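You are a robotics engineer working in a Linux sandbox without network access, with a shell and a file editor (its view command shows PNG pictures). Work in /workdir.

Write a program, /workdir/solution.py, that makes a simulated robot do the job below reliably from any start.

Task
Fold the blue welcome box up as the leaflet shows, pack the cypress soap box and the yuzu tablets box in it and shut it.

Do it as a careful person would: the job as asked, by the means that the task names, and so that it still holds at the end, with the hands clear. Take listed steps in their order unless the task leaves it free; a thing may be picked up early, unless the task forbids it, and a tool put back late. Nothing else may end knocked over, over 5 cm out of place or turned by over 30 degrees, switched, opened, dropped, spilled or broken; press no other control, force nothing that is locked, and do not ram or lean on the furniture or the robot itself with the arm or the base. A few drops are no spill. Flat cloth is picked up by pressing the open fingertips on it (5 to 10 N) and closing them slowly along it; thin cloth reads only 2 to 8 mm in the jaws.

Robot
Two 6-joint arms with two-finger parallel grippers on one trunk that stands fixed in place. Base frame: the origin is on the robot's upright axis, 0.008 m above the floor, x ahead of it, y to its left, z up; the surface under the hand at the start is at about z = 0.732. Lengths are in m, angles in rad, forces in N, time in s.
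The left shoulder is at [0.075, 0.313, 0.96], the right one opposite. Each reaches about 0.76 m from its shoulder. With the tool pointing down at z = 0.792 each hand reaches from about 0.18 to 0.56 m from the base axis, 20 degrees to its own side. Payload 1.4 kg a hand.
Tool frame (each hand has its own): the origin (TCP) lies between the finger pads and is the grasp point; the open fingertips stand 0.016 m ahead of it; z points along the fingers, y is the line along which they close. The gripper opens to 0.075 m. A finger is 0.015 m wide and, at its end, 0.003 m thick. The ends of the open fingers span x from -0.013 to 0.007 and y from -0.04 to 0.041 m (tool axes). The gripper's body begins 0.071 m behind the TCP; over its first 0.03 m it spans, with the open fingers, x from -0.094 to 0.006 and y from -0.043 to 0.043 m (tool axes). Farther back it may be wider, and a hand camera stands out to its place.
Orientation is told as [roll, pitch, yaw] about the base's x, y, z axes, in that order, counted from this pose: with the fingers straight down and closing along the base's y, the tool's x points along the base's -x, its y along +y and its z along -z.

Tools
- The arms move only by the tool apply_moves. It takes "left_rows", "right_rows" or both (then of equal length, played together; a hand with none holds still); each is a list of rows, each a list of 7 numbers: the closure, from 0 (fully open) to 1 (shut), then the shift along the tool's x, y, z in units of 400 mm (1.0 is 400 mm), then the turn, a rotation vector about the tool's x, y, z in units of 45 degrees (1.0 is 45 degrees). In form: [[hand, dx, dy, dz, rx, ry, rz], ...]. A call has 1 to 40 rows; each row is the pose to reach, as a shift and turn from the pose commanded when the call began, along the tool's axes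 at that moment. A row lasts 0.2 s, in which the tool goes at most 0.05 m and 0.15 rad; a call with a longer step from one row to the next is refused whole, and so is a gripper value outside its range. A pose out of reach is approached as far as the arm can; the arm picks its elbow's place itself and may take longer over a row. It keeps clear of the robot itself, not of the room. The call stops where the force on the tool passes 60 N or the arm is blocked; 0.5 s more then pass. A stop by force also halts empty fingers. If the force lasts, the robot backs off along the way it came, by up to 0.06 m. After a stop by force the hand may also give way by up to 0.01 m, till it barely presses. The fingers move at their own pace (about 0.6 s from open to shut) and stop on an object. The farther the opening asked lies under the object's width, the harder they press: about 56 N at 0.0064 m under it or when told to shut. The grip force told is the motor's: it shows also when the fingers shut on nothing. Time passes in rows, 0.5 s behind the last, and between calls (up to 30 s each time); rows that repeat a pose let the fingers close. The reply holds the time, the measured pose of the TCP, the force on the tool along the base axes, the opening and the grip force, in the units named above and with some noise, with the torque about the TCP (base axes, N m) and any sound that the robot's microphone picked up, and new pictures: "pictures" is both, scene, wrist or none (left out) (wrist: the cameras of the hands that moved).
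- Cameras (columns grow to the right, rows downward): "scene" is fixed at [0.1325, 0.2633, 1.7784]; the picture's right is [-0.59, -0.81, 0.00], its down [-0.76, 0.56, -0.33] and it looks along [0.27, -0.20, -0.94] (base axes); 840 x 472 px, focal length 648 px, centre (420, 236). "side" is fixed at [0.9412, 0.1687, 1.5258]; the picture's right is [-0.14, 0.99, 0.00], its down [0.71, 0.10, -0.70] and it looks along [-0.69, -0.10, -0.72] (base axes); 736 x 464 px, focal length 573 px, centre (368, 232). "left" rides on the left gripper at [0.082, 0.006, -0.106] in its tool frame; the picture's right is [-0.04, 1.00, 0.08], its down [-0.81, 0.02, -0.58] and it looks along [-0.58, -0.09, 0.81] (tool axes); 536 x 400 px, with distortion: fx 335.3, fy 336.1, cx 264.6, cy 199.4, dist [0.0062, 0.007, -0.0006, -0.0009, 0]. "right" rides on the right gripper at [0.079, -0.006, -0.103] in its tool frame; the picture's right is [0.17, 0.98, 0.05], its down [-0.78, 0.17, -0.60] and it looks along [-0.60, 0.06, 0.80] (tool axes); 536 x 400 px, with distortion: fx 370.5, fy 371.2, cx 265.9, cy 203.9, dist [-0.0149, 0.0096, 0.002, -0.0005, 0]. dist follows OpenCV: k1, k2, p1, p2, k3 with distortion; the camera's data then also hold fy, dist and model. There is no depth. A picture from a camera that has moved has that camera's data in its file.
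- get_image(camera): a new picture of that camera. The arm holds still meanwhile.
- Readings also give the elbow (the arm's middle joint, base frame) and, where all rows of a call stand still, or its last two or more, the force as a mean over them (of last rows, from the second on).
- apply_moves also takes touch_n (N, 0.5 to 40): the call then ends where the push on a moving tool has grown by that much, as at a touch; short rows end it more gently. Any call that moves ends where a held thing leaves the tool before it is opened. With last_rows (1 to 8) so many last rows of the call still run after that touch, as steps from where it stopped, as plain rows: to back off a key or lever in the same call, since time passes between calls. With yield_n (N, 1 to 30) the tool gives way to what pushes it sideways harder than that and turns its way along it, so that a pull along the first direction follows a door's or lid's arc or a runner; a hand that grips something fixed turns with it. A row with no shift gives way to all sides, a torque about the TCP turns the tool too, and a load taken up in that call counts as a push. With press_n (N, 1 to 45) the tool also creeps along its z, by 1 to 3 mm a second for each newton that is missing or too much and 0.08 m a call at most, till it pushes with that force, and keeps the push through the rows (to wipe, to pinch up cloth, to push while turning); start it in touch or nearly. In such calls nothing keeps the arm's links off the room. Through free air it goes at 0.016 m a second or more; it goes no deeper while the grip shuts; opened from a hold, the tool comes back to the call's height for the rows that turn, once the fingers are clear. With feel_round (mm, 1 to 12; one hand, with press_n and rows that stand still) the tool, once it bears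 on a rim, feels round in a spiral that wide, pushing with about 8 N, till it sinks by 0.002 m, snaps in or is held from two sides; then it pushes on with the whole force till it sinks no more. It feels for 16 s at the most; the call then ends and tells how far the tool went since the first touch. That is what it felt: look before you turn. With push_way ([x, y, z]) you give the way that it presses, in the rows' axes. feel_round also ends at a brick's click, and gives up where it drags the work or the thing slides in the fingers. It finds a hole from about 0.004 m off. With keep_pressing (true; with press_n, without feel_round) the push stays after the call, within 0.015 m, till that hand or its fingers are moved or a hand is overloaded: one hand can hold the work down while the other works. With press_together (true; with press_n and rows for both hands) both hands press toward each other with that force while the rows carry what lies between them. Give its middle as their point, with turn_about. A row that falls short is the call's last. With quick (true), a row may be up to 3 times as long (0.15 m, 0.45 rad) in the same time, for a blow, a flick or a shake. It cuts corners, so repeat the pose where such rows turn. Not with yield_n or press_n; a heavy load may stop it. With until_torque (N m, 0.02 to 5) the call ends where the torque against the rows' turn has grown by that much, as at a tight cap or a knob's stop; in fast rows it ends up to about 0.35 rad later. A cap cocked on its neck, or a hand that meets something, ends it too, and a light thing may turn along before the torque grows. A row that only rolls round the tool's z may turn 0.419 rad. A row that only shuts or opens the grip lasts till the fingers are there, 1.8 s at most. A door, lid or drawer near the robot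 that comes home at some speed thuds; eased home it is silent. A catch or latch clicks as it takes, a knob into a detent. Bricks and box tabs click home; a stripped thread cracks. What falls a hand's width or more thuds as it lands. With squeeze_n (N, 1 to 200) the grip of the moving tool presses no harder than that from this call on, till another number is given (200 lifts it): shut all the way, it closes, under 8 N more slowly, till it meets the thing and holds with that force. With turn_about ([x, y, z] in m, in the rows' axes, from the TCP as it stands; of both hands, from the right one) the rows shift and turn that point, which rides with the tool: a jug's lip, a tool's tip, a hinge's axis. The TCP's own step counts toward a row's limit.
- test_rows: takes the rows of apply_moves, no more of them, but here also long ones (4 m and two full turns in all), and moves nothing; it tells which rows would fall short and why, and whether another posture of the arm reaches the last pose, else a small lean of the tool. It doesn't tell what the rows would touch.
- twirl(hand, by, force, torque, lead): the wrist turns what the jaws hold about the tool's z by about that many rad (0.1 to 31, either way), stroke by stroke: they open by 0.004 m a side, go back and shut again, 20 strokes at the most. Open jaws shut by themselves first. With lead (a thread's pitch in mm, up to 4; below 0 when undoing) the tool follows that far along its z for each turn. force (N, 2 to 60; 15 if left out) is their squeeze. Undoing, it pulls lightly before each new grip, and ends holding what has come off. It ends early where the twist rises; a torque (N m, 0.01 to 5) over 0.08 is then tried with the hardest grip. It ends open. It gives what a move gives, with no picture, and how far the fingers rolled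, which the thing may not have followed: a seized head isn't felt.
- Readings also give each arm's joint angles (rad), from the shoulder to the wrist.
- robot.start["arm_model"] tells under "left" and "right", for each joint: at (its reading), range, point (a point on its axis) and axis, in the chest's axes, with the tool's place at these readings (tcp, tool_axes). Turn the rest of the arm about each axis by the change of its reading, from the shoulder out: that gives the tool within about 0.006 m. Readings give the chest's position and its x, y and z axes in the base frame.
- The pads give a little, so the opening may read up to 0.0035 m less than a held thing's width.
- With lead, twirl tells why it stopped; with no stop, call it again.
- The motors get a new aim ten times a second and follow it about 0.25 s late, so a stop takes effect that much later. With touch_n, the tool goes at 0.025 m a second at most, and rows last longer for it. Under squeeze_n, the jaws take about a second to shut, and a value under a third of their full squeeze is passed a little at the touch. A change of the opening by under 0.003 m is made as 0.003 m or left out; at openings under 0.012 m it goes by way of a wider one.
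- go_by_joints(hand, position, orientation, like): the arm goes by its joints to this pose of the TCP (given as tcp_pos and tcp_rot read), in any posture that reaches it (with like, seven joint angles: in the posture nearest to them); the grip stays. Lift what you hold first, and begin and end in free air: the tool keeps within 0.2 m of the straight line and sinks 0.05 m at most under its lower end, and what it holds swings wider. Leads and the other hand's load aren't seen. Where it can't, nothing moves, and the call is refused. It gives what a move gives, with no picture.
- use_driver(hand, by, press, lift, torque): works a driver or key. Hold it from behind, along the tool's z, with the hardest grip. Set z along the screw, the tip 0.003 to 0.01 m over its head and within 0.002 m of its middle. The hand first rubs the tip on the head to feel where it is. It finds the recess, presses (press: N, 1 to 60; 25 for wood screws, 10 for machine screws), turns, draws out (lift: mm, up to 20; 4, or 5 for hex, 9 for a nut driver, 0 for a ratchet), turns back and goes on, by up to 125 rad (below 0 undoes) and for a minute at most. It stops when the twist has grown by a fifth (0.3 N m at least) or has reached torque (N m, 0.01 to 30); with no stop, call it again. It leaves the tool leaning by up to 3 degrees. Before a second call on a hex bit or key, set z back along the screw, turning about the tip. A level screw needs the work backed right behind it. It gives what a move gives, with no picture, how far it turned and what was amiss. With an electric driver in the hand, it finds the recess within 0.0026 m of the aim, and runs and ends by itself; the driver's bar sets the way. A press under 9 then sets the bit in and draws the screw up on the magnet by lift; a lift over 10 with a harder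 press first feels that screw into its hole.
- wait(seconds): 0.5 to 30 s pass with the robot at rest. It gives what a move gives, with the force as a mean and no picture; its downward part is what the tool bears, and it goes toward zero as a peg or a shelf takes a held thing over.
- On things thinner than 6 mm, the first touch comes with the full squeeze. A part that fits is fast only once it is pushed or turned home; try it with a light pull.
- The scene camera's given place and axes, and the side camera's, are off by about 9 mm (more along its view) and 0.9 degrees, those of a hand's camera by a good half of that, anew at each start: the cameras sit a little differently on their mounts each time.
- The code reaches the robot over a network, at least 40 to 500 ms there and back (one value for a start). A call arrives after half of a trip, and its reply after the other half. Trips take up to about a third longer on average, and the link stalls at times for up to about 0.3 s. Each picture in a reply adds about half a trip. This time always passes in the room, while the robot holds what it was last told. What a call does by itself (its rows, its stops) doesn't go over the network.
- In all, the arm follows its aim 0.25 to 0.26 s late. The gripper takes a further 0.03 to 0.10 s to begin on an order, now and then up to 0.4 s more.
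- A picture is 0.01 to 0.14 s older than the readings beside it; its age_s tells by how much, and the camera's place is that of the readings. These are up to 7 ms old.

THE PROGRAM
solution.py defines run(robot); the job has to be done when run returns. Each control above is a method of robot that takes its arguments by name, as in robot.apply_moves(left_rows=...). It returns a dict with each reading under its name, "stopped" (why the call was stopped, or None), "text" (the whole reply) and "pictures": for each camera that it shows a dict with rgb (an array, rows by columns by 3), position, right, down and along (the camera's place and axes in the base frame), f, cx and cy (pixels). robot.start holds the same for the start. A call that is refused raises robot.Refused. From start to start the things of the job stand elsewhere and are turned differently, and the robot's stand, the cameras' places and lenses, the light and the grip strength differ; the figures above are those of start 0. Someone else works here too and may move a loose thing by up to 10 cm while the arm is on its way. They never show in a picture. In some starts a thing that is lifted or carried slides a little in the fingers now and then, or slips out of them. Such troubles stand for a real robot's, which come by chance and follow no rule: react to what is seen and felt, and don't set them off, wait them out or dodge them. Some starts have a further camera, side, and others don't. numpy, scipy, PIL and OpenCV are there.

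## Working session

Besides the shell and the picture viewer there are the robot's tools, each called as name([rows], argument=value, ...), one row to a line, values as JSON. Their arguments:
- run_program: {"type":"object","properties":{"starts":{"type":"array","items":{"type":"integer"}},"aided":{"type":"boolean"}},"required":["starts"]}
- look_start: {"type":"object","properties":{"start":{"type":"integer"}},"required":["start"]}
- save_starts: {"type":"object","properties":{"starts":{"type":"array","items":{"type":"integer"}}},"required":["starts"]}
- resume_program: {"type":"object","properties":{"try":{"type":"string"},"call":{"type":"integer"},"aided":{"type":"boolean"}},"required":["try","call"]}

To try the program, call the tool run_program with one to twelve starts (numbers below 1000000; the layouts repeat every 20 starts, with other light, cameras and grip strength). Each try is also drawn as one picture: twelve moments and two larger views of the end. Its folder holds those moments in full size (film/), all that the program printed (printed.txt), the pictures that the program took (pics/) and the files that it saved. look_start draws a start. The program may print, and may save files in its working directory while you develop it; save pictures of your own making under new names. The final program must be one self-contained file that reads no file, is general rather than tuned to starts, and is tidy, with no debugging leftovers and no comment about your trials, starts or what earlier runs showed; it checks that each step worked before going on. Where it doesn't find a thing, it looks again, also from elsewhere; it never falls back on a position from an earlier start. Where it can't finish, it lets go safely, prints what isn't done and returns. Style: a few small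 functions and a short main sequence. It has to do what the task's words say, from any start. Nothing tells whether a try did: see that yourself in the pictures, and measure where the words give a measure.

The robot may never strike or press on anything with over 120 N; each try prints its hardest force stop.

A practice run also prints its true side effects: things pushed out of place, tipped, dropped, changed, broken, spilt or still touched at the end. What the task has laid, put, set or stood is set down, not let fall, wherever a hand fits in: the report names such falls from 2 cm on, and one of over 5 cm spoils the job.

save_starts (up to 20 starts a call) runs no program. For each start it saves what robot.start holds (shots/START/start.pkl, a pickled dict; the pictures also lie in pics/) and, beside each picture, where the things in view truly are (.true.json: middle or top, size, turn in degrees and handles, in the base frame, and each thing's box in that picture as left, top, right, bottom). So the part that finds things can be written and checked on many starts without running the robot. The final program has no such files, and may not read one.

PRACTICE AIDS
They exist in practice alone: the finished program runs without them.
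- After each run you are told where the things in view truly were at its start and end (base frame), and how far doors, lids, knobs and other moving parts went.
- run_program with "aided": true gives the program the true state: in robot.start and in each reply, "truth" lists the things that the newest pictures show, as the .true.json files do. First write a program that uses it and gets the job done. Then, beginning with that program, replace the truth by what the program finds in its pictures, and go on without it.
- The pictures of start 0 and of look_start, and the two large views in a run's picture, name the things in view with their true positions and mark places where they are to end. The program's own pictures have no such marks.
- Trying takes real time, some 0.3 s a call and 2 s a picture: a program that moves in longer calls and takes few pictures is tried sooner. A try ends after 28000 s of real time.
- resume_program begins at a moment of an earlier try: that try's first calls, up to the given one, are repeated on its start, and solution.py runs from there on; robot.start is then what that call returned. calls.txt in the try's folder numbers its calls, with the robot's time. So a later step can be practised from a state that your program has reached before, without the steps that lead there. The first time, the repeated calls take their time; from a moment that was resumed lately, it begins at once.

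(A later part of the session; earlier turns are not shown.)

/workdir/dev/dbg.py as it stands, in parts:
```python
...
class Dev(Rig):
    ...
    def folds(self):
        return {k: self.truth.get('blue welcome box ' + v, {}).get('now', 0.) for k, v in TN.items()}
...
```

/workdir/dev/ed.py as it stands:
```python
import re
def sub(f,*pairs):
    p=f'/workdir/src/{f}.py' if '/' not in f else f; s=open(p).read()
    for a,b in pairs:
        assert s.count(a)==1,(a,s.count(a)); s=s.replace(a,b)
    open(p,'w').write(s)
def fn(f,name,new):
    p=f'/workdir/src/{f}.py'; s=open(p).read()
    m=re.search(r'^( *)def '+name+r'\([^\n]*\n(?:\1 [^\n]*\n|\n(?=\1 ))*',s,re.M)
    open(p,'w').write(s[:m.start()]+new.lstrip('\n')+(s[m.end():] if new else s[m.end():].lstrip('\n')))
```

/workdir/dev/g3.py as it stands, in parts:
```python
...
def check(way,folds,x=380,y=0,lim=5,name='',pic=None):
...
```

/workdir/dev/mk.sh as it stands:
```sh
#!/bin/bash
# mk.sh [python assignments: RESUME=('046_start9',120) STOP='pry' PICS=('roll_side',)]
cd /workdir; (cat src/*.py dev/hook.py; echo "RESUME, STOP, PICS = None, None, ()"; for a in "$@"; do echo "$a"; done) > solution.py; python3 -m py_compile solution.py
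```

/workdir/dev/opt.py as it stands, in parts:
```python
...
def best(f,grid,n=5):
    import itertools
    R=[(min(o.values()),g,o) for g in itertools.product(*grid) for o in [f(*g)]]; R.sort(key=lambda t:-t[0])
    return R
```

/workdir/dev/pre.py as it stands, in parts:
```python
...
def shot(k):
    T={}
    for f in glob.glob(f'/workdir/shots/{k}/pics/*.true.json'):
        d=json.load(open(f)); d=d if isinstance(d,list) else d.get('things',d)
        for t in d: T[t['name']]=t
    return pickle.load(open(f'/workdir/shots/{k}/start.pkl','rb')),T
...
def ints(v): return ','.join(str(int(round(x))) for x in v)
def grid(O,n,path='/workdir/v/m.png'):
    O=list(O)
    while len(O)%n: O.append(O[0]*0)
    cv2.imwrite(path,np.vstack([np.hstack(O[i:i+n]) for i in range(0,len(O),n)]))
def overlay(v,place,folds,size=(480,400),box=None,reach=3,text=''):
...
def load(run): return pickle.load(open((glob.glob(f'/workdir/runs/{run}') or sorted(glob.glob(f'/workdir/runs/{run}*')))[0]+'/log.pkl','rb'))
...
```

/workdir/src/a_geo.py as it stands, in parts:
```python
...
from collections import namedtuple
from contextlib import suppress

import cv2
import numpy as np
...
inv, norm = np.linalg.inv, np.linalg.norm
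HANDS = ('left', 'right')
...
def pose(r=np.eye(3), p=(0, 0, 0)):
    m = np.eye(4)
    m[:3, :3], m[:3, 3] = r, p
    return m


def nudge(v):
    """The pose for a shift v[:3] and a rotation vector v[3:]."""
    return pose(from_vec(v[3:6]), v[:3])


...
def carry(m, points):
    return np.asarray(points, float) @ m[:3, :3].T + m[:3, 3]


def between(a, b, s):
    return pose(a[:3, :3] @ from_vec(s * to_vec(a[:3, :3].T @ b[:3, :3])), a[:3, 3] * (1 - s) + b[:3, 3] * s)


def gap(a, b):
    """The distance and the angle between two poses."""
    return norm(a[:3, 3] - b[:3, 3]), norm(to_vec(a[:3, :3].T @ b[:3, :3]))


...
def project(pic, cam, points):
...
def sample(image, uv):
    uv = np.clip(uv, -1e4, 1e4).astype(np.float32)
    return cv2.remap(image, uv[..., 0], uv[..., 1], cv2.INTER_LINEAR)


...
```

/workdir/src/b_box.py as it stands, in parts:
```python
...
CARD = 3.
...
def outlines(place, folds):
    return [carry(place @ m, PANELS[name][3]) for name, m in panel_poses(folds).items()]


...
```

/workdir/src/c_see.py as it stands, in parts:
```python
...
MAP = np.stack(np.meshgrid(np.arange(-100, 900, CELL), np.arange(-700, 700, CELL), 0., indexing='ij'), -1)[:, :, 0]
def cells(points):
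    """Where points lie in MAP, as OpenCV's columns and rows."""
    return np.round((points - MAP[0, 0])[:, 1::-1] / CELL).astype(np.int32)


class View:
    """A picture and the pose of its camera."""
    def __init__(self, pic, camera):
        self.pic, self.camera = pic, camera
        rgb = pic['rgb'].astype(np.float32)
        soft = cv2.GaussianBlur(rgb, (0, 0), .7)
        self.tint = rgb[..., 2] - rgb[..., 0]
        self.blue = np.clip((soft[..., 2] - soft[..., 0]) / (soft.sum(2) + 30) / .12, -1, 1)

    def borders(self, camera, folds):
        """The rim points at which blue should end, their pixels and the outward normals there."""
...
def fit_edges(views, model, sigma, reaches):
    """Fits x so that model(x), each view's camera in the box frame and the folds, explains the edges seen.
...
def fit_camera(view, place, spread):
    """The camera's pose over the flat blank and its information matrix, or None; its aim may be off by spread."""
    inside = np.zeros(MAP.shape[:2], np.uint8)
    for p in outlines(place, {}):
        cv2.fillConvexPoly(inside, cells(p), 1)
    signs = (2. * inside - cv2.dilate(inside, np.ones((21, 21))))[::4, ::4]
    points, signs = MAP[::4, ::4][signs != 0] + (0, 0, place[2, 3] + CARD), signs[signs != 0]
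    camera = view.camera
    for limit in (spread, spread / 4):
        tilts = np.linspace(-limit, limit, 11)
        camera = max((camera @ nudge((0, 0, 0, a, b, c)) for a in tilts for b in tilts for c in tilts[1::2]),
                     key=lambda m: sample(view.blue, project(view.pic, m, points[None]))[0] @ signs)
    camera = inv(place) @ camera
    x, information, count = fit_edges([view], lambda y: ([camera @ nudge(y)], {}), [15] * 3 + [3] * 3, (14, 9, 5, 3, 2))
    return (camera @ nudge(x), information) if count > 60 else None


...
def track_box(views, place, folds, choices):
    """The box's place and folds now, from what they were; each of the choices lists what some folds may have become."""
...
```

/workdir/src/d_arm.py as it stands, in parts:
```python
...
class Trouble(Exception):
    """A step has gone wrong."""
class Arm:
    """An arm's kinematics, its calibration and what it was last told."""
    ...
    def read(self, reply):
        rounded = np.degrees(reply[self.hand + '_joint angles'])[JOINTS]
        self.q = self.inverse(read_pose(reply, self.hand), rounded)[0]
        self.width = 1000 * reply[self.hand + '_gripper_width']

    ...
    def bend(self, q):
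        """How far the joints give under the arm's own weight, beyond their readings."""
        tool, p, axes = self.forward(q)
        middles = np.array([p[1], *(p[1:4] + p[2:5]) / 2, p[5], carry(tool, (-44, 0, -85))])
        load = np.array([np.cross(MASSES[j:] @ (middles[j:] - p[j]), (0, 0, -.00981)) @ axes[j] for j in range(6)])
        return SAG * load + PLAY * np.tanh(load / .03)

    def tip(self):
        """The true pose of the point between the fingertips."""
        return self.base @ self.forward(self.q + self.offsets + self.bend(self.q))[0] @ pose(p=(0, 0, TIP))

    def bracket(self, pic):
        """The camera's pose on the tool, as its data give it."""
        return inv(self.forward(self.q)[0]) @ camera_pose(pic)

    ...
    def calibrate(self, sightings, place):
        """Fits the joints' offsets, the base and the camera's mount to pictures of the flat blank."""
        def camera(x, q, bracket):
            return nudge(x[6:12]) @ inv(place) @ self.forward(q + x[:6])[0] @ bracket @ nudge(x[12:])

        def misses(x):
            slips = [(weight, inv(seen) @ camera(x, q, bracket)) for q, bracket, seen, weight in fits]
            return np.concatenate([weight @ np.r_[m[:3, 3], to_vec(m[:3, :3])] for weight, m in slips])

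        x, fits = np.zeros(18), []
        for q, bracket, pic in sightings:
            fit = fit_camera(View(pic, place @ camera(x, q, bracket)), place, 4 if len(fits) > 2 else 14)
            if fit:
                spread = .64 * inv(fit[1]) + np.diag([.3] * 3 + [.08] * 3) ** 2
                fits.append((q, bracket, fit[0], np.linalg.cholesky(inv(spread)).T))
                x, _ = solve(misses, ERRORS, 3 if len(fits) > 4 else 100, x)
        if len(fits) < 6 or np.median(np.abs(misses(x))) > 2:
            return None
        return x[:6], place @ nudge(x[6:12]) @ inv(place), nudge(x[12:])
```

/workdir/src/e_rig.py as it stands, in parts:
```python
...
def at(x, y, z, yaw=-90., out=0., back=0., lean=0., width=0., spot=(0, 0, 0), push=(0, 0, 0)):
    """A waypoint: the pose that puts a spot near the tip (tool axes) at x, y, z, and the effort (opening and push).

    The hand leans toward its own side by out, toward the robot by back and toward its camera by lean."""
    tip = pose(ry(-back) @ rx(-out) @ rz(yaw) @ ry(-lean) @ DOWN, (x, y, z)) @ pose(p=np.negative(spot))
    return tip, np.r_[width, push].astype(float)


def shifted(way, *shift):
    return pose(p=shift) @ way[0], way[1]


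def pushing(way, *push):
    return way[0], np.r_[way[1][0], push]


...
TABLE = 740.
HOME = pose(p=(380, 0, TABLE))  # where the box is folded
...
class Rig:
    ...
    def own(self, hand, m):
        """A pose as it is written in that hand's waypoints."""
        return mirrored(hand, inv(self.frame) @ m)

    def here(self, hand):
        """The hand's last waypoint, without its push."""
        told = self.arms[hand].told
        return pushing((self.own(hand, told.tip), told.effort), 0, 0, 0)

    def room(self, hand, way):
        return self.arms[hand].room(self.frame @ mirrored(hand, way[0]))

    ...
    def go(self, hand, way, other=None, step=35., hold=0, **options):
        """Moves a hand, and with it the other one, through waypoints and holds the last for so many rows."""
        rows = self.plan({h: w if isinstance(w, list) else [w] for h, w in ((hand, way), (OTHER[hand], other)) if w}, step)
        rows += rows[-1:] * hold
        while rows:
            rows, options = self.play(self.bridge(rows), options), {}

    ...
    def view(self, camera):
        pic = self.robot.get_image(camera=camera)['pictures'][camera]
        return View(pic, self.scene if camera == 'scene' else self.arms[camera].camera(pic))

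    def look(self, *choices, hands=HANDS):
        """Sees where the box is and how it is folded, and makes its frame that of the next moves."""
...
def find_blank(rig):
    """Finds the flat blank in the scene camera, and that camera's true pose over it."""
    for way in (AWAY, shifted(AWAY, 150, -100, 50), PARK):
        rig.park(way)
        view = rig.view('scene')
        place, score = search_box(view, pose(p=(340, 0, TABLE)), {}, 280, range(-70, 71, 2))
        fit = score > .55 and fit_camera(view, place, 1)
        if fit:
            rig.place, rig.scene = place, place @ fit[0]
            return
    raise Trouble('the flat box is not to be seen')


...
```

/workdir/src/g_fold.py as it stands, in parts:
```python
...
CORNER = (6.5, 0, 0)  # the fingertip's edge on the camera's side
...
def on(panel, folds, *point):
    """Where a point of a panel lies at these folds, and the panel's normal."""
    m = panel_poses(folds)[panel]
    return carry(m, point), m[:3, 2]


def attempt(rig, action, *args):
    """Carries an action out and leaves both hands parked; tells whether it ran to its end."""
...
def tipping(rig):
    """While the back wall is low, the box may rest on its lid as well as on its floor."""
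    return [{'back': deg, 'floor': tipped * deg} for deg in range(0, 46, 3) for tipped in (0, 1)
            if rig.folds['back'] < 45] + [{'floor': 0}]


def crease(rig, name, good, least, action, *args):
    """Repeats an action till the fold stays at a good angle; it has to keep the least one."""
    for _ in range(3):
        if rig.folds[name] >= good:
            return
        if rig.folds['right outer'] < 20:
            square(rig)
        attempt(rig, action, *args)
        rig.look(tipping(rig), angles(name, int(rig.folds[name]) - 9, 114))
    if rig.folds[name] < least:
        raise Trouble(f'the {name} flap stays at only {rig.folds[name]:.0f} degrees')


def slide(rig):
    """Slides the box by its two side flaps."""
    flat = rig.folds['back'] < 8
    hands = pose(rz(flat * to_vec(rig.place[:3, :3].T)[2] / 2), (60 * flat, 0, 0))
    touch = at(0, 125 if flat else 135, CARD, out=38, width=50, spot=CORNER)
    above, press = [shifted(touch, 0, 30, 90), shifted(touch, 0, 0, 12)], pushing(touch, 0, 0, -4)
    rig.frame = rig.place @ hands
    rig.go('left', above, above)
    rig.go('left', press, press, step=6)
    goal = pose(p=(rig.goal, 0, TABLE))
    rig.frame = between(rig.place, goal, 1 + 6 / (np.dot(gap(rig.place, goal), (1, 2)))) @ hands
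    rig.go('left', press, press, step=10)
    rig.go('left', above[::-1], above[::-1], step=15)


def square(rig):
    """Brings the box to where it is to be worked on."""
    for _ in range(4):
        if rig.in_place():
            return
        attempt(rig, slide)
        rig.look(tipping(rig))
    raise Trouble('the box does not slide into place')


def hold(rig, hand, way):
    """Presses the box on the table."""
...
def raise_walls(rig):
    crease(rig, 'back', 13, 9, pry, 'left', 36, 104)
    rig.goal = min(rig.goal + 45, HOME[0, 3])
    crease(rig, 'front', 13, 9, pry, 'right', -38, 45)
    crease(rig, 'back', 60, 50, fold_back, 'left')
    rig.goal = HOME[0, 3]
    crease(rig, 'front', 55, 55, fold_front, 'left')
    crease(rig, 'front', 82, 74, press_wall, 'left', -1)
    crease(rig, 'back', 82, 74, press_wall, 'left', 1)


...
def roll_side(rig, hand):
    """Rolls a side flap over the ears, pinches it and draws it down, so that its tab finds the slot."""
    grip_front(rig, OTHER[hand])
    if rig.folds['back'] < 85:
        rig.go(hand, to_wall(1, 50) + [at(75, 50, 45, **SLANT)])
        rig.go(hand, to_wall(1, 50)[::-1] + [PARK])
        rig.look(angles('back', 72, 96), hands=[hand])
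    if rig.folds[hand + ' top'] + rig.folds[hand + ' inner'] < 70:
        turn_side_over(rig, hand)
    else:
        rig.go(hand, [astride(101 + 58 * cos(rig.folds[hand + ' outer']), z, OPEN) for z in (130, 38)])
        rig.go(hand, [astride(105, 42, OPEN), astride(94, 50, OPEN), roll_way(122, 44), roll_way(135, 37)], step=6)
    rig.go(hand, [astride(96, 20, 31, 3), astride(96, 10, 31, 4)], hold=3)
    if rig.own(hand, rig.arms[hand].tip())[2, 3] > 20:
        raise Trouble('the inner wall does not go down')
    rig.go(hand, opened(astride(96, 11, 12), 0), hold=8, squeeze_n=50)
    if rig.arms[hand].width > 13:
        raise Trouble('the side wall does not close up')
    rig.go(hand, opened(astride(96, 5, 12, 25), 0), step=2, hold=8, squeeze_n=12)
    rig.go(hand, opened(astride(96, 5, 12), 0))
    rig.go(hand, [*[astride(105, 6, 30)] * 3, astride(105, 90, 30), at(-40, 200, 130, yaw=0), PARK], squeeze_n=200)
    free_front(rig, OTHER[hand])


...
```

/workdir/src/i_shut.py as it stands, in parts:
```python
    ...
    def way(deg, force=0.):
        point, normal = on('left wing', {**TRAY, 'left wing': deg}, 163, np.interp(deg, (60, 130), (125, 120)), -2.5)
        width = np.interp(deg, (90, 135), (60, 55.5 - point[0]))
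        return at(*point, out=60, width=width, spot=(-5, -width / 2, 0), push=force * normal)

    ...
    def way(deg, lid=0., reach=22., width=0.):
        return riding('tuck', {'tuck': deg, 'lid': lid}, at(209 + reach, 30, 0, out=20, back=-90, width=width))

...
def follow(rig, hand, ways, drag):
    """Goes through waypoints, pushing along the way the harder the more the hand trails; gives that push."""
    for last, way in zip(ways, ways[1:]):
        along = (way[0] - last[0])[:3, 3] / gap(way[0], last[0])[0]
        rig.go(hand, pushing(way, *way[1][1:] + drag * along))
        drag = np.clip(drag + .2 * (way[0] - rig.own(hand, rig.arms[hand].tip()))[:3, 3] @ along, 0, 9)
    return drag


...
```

```bash
cd /workdir && cat > dev/tc.py <<'E'
# tc.py RUN [hand]: re-run calibration offline from the log
exec(open('/workdir/dev/pre.py').read())
import re as _re
def sightings(run,rnd=0):
    L=load(run); S={h:[] for h in HANDS}; arms={}; k=-1; scenes=[]
    for h,v in L['arms'].items(): arms[h]=Arm.__new__(Arm); vars(arms[h]).update(v)
    for e in L['log']:
        if e['kind']!='pic': continue
        if e['tag'].startswith('find_blank'): k+=1
        if k!=rnd: continue
        if e['cam']=='scene' and e['tag'].split()[0] in('find_blank','calibrate'): scenes.append(e)
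        if e['tag'].startswith('survey'):
            a=arms[e['cam']]; a.q=e['qs'][e['cam']]; S[e['cam']].append((a.q+a.bend(a.q),a.bracket(e['pic']),e['pic'])); place=e['place']
    return arms,{h:s[1:] for h,s in S.items()},place,scenes
if __name__=='__main__':
    arms,S,place,sc=sightings(sys.argv[1]); _f=fit_camera; O=[]
    def fit_camera(v,p,s):
        o=_f(v,p,s); print(' ',None if o is None else ints(gap(v.camera,p@o[0])),end='')
        if o: v.camera=p@o[0]
        O.append(overlay(v,p,{},(268,200),(0,0,536,400),text='' if o else 'none')); return o
    _s=solve
    def solve(r,sig,tol,x):
        o=_s(r,sig,tol,x)
        if len(sig)==18: print(f'/{np.median(np.abs(r(o[0]))):.1f}',end='')
        return o
    for h in HANDS:
        o=arms[h].calibrate(S[h],place); print('\n',h,o and (o[0],o[2][:3,3]))
    print(gap(track_box([View(sc[-1]['pic'],sc[-1]['camera'])],place,{},[])[0],place))
    grid(O,6)
E
python3 dev/tc.py 053_start3
```

```text
  None  None  None  None  None  None  None  None  None  None  None  None
 left None
  20,1/0.0  3,1/0.1  2,0/0.1  1,0/0.3  1,0/0.4  1,0/0.4  2,0/0.4  1,0/0.3  1,0/0.4  1,0/0.4  1,0/0.5  4,1/0.4
 right (array([ 0.4, -0. ,  0.8,  1.1, -0.4, -0.2]), array([ 2.5,  3. , -1.3]))
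(np.float64(0.0058757076353963475), np.float64(0.0015673913245836046))
```

View /workdir/v/m.png

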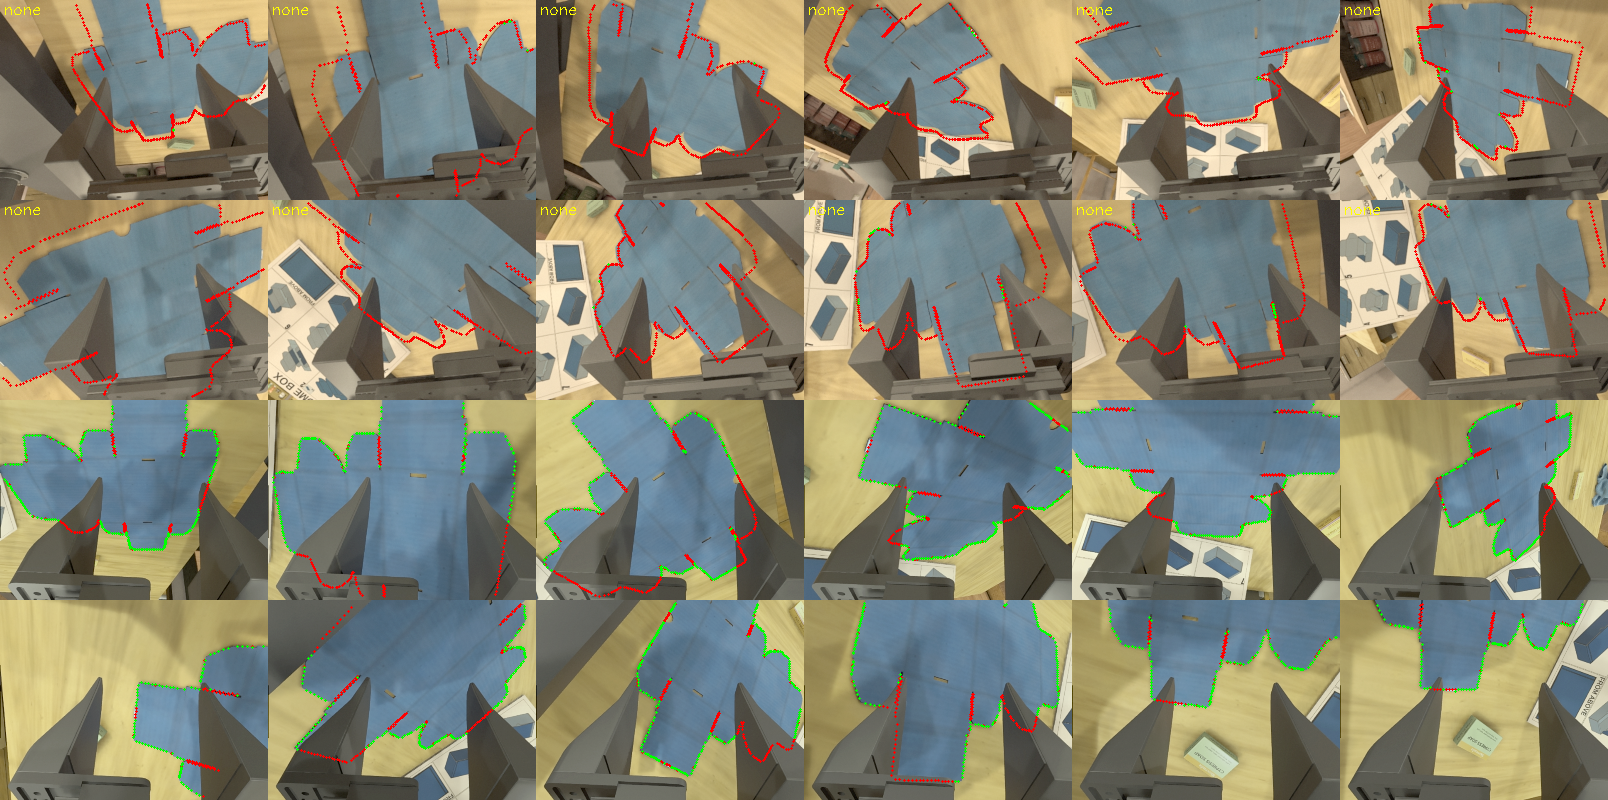

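```bash
cd /workdir && cat > /tmp/a.py <<'E'
__name__='x'
exec(open('/workdir/dev/tc.py').read())
def stat(pic):
    s=cv2.GaussianBlur(pic['rgb'].astype(np.float32),(0,0),1.5); b=(s[...,2]-s[...,0])/(s.sum(2)+30)
    return b
for r in ('053_start0','053_start1','053_start2','053_start3','046'):
    arms,S,place,sc=sightings(r); o=[]
    for pic in (S['left'][4][2],S['right'][4][2],sc[0]['pic']):
        b=stat(pic); o.append(f'{np.median(b[b>.02]):.3f}/{np.median(b[b<-.02]):.3f}')
    print(r,o)
R=[]
for k in range(40):
    s,T=shot(k); o=[]
    for c in ('scene','left','right'):
        b=stat(s['pictures'][c]); o+=[100*np.median(b[b>.02]) if (b>.02).sum()>2000 else np.nan]
        if c!='scene': o+=[100*np.median(b[375:395,200:300])]
    R.append(o)
R=np.array(R); print(np.sort(R[:,0])); print(np.sort(R[:,[1,3]].ravel())); print(np.sort(R[:,[2,4]].ravel())[::4])
E
python3 /tmp/a.py
```

```text
053_start0 ['0.192/-0.109', '0.182/-0.096', '0.158/-0.222']
053_start1 ['0.159/-0.131', '0.139/-0.117', '0.126/-0.163']
053_start2 ['0.173/-0.218', '0.182/-0.183', '0.182/-0.246']
053_start3 ['0.104/-0.119', '0.182/-0.069', '0.182/-0.173']Traceback (most recent call last):
  File "/tmp/a.py", line 7, in <module>
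    arms,S,place,sc=sightings(r); o=[]
                    ~~~~~~~~~^^^
  File "<string>", line 5, in sightings
  File "<string>", line 31, in load
IndexError: list index out of range
```

```bash
cd /workdir; sed -i "s/,'046')/,)/" /tmp/a.py && python3 /tmp/a.py | tail -n +5
```

```text
[10.1 12.4 12.6 13.3 13.9 14.  14.  14.  14.2 14.2 14.5 14.8 14.8 15.  15.1 15.2 15.2 15.3 15.3 15.4 15.4 15.5 15.6 15.7 16.4 16.4 16.6 16.7 16.7 16.8 17.1 17.4 17.5 18.1 18.1 18.4 18.4 18.9 19.3
 20.2]
[ 3.5  3.8  4.8  5.2  5.8  6.2  6.3  7.4  7.5  7.5  8.3  8.7  9.1  9.9  9.9 10.4 11.2 11.5 12.3 12.4 12.5 13.  13.2 13.9 14.  14.2 14.5 14.6 15.2 15.3 15.3 15.5 15.5 15.6 15.8 15.9 16.2 16.3 16.3
 16.4 16.4 16.5 16.6 16.7 16.9 17.  17.3 17.4 17.4 17.5 17.5 17.6 17.6 18.  18.1 18.3 18.4 18.6 18.6 19.1 19.2 19.2 19.3 19.5 19.7 20.  20.7 22.9  nan  nan  nan  nan  nan  nan  nan  nan  nan  nan
  nan  nan]
[-26.7 -23.5 -21.9 -19.3 -18.2 -15.3 -13.6 -11.5 -10.6  -9.4  -9.3  -9.   -8.3  -8.   -7.5  -7.1  -6.4  -6.1  -5.6  -5.2]
```

```bash
cd /workdir && python3 - <<'E'
exec(open('dev/ed.py').read())
sub('c_see',('''    for limit in (spread, spread / 4):
        tilts = np.linspace(-limit, limit, 11)
        camera = max((camera @ nudge((0, 0, 0, a, b, c)) for a in tilts for b in tilts for c in tilts[1::2]),
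''','''    for limit in (spread, spread / 2.5, spread / 6):
        tilts = np.linspace(-limit, limit, 9)
        camera = max((camera @ nudge((0, 0, 3 * z, a, b, c)) for a, b, c, z in product(tilts, tilts, *[tilts[1::3]] * 2)),
'''),
('''        self.blue = np.clip((soft[..., 2] - soft[..., 0]) / (soft.sum(2) + 30) / .12, -1, 1)
''','''        cold = (soft[..., 2] - soft[..., 0]) / (soft.sum(2) + 30)
        self.blue = np.clip(cold / np.clip(.7 * np.median(np.r_[cold[cold > .04], .17]), .06, .12), -1, 1)
'''))
sub('a_geo',('from contextlib import suppress\n','from contextlib import suppress\nfrom itertools import product\n'))
E
for k in 3 0 1 2; do ( time python3 dev/tc.py 053_start$k ) 2>&1 | grep -v '^$\|user\|sys\|float64'; done
```

```text
  34,3/0.0  None  5,0/0.1  3,0/0.3  1,1/0.4  0,0/0.3  51,11/0.7  2,0/0.7  1,0/0.6  1,0/0.6  2,0/0.6  1,0/0.6
 left (array([-0.1, -0.1,  0.3, -1.6, -0.2,  1.4]), array([-1.6,  5.5, -5.7]))
  20,1/0.0  None  2,0/0.1  0,0/0.4  2,1/0.2  1,0/0.3  3,0/0.3  1,0/0.4  1,0/0.4  1,0/0.4  1,0/0.4  4,1/0.4
 right (array([ 0.4, -0. ,  0.8,  1.1, -0.4, -0.2]), array([ 2.5,  3. , -1.4]))
real	0m9.807s
  21,3/0.0  2,1/0.1  1,0/0.1  1,0/0.2  1,0/0.2  0,0/0.2  1,0/0.3  1,0/0.3  0,0/0.4  0,0/0.3  1,0/0.4  2,0/0.4
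 left (array([ 1.1,  0.2, -0.2,  0.8,  2.8,  0.7]), array([-2.8, -1.2,  5. ]))
  27,3/0.0  None  3,0/0.1  1,0/0.2  1,1/0.5  1,0/0.5  1,0/0.6  4,0/0.7  1,0/0.6  1,0/0.7  1,0/0.7  0,0/0.6
 right (array([-0.3, -0.1,  0.3, -2.2, -1. ,  0.7]), array([ 2.5,  1.9, -2.2]))
real	0m10.062s
  39,3/0.0  None  6,0/0.2  7,1/0.2  2,0/0.3  1,0/0.3  None  1,0/0.5  1,0/0.5  1,0/0.5  2,1/0.5  1,0/0.4
 left (array([ 0. , -0.5,  0.5,  0.8,  1.1, -1.8]), array([ 1.2,  1.1, 12.5]))
  35,3/0.0  None  6,0/0.1  1,1/0.2  3,1/0.4  1,0/0.4  1,0/0.4  1,0/0.4  1,0/0.5  1,0/0.5  1,0/0.6  1,0/0.5
 right (array([-0.6,  0.4,  0.6, -0.8,  1. , -2.2]), array([-0.3,  3.4,  7.4]))
real	0m9.373s
  13,2/0.0  10,1/0.1  2,0/0.2  1,0/0.3  2,0/0.4  1,0/0.4  3,1/0.4  2,0/0.5  1,0/0.5  1,0/0.5  2,0/0.5  2,0/0.5
 left (array([ 0.1,  0.1,  0.3, -0.4, -0.4,  2.6]), array([-0.5,  0.5, 13.6]))
  22,2/0.0  2,1/0.1  42,8/2.9  25,7/3.0  14,2/1.3  6,1/0.7  None  2,0/0.4  1,0/0.5  1,0/0.4  0,0/0.5  1,0/0.5
 right (array([-0.4,  0.2, -0.1, -1.5, -0.8, -0.8]), array([ 1.4,  2.7, -8.9]))
real	0m9.683s
```

```bash
cd /workdir && python3 - <<'E'
exec(open('dev/ed.py').read())
fn('c_see','fit_camera','''
def aim_camera(view, place, spread):
    """The camera's pose, within spread of the given one, at which the flat blank covers the blue in the picture best."""
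    inside = np.zeros(MAP.shape[:2], np.uint8)
    for p in outlines(place, {}):
        cv2.fillConvexPoly(inside, cells(p), 1)
    signs = (2. * inside - cv2.dilate(inside, np.ones((21, 21))))[::4, ::4]
    points, signs = MAP[::4, ::4][signs != 0] + (0, 0, place[2, 3] + CARD), signs[signs != 0]
    camera = view.camera
    for limit in (spread, spread / 2.5, spread / 6):
        tilts = np.linspace(-limit, limit, 9)
        camera = max((camera @ nudge((0, 0, 3 * z, a, b, c)) for a, b, c, z in product(tilts, tilts, *[tilts[1::3]] * 2)),
                     key=lambda m: sample(view.blue, project(view.pic, m, points[None]))[0] @ signs)
    return camera


def fit_camera(view, place, spreads):
    """The camera's pose over the flat blank and its information matrix, or None; its aim may be off by these spreads."""
    def fit(camera):
        x, information, count = fit_edges([view], lambda y: ([camera @ nudge(y)], {}), [15] * 3 + [3] * 3, (14, 9, 5, 3, 2))
        return count, camera @ nudge(x), information

    count, camera, information = max((fit(inv(place) @ aim_camera(view, place, s)) for s in spreads), key=lambda f: f[0])
    return (camera, information) if count > max(60, .25 * len(view.borders(camera, {})[0])) else None
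''')
sub('d_arm',("place, 4 if len(fits) > 2 else 14)","place, (1, 4) if len(fits) > 3 else (1, 4, 12))"))
sub('e_rig',("fit_camera(view, place, 1)","fit_camera(view, place, [1])"))
E
for k in 3 0 1 2; do ( time python3 dev/tc.py 053_start$k ) 2>&1 | grep -v '^$\|user\|sys\|float64'; done
```

```text
  34,3/0.0  8,0/0.1  3,0/0.2  2,0/0.5  1,0/0.5  1,0/0.5  1,0/0.6  1,0/0.6  1,0/0.6  1,0/0.6  2,0/0.6  2,0/0.6
 left (array([-0.1, -0.2,  0.4, -1.5, -0.2,  1.4]), array([-1.6,  5.7, -6.1]))
  20,1/0.0  3,1/0.1  2,0/0.2  1,0/0.3  1,0/0.4  1,0/0.4  2,0/0.4  1,0/0.3  1,0/0.4  1,0/0.4  1,0/0.5  4,1/0.4
 right (array([ 0.4, -0. ,  0.8,  1.1, -0.4, -0.2]), array([ 2.5,  3. , -1.4]))
real	0m18.765s
  21,3/0.0  2,1/0.1  1,0/0.1  1,0/0.2  1,0/0.2  0,0/0.2  1,0/0.3  1,0/0.2  0,0/0.4  0,0/0.3  1,0/0.4  2,0/0.4
 left (array([ 1.1,  0.1, -0.2,  0.8,  2.8,  0.7]), array([-2.8, -1.1,  5. ]))
  27,3/0.0  4,1/0.0  2,0/0.2  1,0/0.4  0,0/0.4  0,0/0.4  1,0/0.5  4,0/0.6  1,0/0.7  1,0/0.7  1,0/0.6  0,0/0.5
 right (array([-0.3, -0.1,  0.3, -2.2, -1. ,  0.6]), array([ 2.4,  1.9, -2.2]))
real	0m18.870s
  39,3/0.0  11,1/0.1  1,0/0.2  2,0/0.3  0,0/0.3  1,0/0.4  None  1,0/0.5  1,0/0.5  1,0/0.5  2,1/0.5  1,0/0.5
 left (array([-0. , -0.5,  0.5,  0.8,  1.1, -1.8]), array([ 1.2,  1.1, 12.5]))
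  35,3/0.0  10,2/0.1  2,0/0.2  2,0/0.4  1,0/0.4  0,0/0.4  2,0/0.4  1,0/0.3  1,0/0.4  1,0/0.5  1,0/0.5  1,0/0.5
 right (array([-0.6,  0.4,  0.5, -0.7,  1. , -2.3]), array([-0.4,  3.2,  7.5]))
real	0m18.923s
  13,2/0.0  10,1/0.1  2,0/0.2  1,0/0.3  2,0/0.4  1,0/0.4  3,1/0.4  2,0/0.5  1,0/0.5  1,0/0.5  2,0/0.5  2,0/0.5
 left (array([ 0.1,  0.1,  0.3, -0.4, -0.4,  2.6]), array([-0.5,  0.5, 13.6]))
  22,2/0.0  4,1/0.1  3,0/0.3  1,0/0.2  4,0/0.4  2,0/0.4  None  1,0/0.4  1,0/0.5  0,0/0.4  1,0/0.5  1,0/0.4
 right (array([-0.4,  0.2, -0. , -1.5, -0.8, -0.9]), array([ 1.4,  2.9, -9.1]))
real	0m19.189s
```

```bash
cd /workdir && cat > /tmp/a.py <<'E'
exec(open('/workdir/dev/g3.py').read())
for F in ({'back':78,'front':20},{'back':68,'front':20},{'back':88,'front':88},{'back':22}):
  for x,y,kw in ((0,170,dict(back=-18)),(-25,185,dict(back=-18)),(-25,185,dict(back=-18,out=8))):
    check(at(x,y,3,**kw),F,x=330,lim=20,name=f"{F['back']} {x},{y} {kw}")
E
python3 /tmp/a.py
```

```text
78 0,170 {'back': -18} back/plate 12 lid/plate -2 tuck/j5 -2 lbe/plate 13 lw/j5 -2 lo/tip 7 lt/tip 3 li/tip -1   
78 -25,185 {'back': -18} lid/j5 -3 tuck/j5 0 lw/j5 -8 lo/tip 14 lt/tip 11 li/tip -1   
78 -25,185 {'back': -18, 'out': 8} lw/j5 7 lo/tip 16 lt/tip 13 li/tip -1   
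68 0,170 {'back': -18} back/plate 12 lid/j5 -11 tuck/j5 -14 lbe/plate 12 lw/j5 -6 lo/tip 7 lt/tip 3 li/tip -1   
68 -25,185 {'back': -18} lid/j5 5 tuck/j5 8 lw/j5 -5 lo/tip 14 lt/tip 11 li/tip -1   
68 -25,185 {'back': -18, 'out': 8} lid/j5 19 tuck/j5 20 lw/j5 6 lo/tip 16 lt/tip 13 li/tip -1   
88 0,170 {'back': -18} back/fing 6 lid/plate -6 tuck/j5 9 lbe/fing 7 lw/neck -17 lo/tip 7 lt/tip 3 li/tip -1   
88 -25,185 {'back': -18} back/plate 12 lid/j5 7 tuck/j5 10 lbe/plate 12 lw/j5 -1 lo/tip 14 lt/tip 11 li/tip -1   
88 -25,185 {'back': -18, 'out': 8} back/plate 20 lid/fing 17 lbe/plate 20 lw/plate 3 lo/tip 16 lt/tip 13 li/tip -1   
22 0,170 {'back': -18} lo/tip 7 lt/tip 3 li/tip -1   
22 -25,185 {'back': -18} lo/tip 14 lt/tip 11 li/tip -1   
22 -25,185 {'back': -18, 'out': 8} lo/tip 16 lt/tip 13 li/tip -1   
```

```bash
cd /workdir && python3 - <<'E'
exec(open('dev/ed.py').read())
fn('g_fold','slide','''
def slide(rig):
    """Slides the box with a fingertip of each hand, which pushes the harder the more it trails."""
    def touch(hand, s, spot):
        x, y, z = carry(rig.own(hand, between(rig.place, pose(p=(rig.goal, 0, TABLE)), s)), (*spot, CARD))
        return at(x, y, z, out=np.interp(y, (60, 190), (22, 14)), back=np.interp(x, (0, 120), (-19, 0)), spot=CORNER)

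    def above(s):
        return [[shifted(touch(hand, s, spots[hand]), *shift) for shift in ((0, 30, 80), (0, 0, 12))] for hand in HANDS]

    rig.frame = HOME
    flaps = [(-30, 190)] if rig.folds['back'] > 8 else [(0, 180), (75, 118), (165, 112), (-75, 118)]
    spots = {hand: min(flaps, key=lambda spot: max(norm(touch(hand, s, spot)[0][:2, 3] - (-30, 160)) for s in (0, 1)))
             for hand in HANDS}
    rig.go('left', *above(0))
    count, drag = 1 + int(np.dot(gap(rig.place, pose(p=(rig.goal, 0, TABLE))), (1, 2)) / 30), np.zeros((2, 2))
    for s in (*np.linspace(0, 1, count + 1), 1, 1):
        ways = [touch(hand, s, spots[hand]) for hand in HANDS]
        rig.go('left', *(pushing(way, *push, -5) for way, push in zip(ways, drag)), step=8)
        drag = np.clip(drag + [.17 * rig.trail(hand)[:2] for hand in HANDS], -7, 7)
    rig.go('left', *([way, *up[::-1]] for way, up in zip(ways, above(1))), step=15)
''')
fn('g_fold','square','''
def square(rig):
    """Brings the box to where it is to be worked on."""
    for _ in range(3):
        if rig.in_place():
            return
        attempt(rig, slide)
        rig.look(back_wall(rig))
    if not rig.in_place(3):
        raise Trouble('the box does not slide into place')
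''')
fn('g_fold','tipping','''
def back_wall(rig):
    """How the back wall may stand now; while it is low, the box may rest on its lid as well as on its floor."""
    if rig.folds['back'] > 45:
        return [{'back': deg, 'floor': 0} for deg in range(63, 94, 3)]
    return [{'back': deg, 'floor': tipped * deg} for deg in range(0, 46, 3) for tipped in (0, 1)]
''')
sub('g_fold',("rig.look(tipping(rig), angles","rig.look(back_wall(rig), angles"),
("""    rig.goal = min(rig.goal + 45, HOME[0, 3])
    crease(rig, 'front', 13, 9, pry, 'right', -38, 45)
""","""    rig.goal = np.clip(rig.goal + 45, 330, HOME[0, 3])
    crease(rig, 'front', 13, 9, pry, 'right', -38, 45)
"""))
fn('e_rig','in_place','''
    def in_place(self, slack=1):
        """Whether the box lies straight ahead, at the distance that is its goal for now."""
        off = self.place[0, 3] - self.goal, self.place[1, 3], gap(self.place, HOME)[1]
        return np.abs(np.divide(off, (12, 20, 4))).max() < slack
''')
sub('e_rig',("    def room(self, hand, way):",'''    def trail(self, hand):
        """How far the hand has stayed short of its last waypoint."""
        return (self.here(hand)[0] - self.own(hand, self.arms[hand].tip()))[:3, 3]

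    def room(self, hand, way):'''))
sub('i_shut',("(way[0] - rig.own(hand, rig.arms[hand].tip()))[:3, 3] @ along","rig.trail(hand) @ along"))
sub('g_fold',("rig.own(hand, rig.arms[hand].tip())[2, 3] > 20","rig.trail(hand)[2] < -10"))
E
dev/mk.sh
```

```text
(no output)
```

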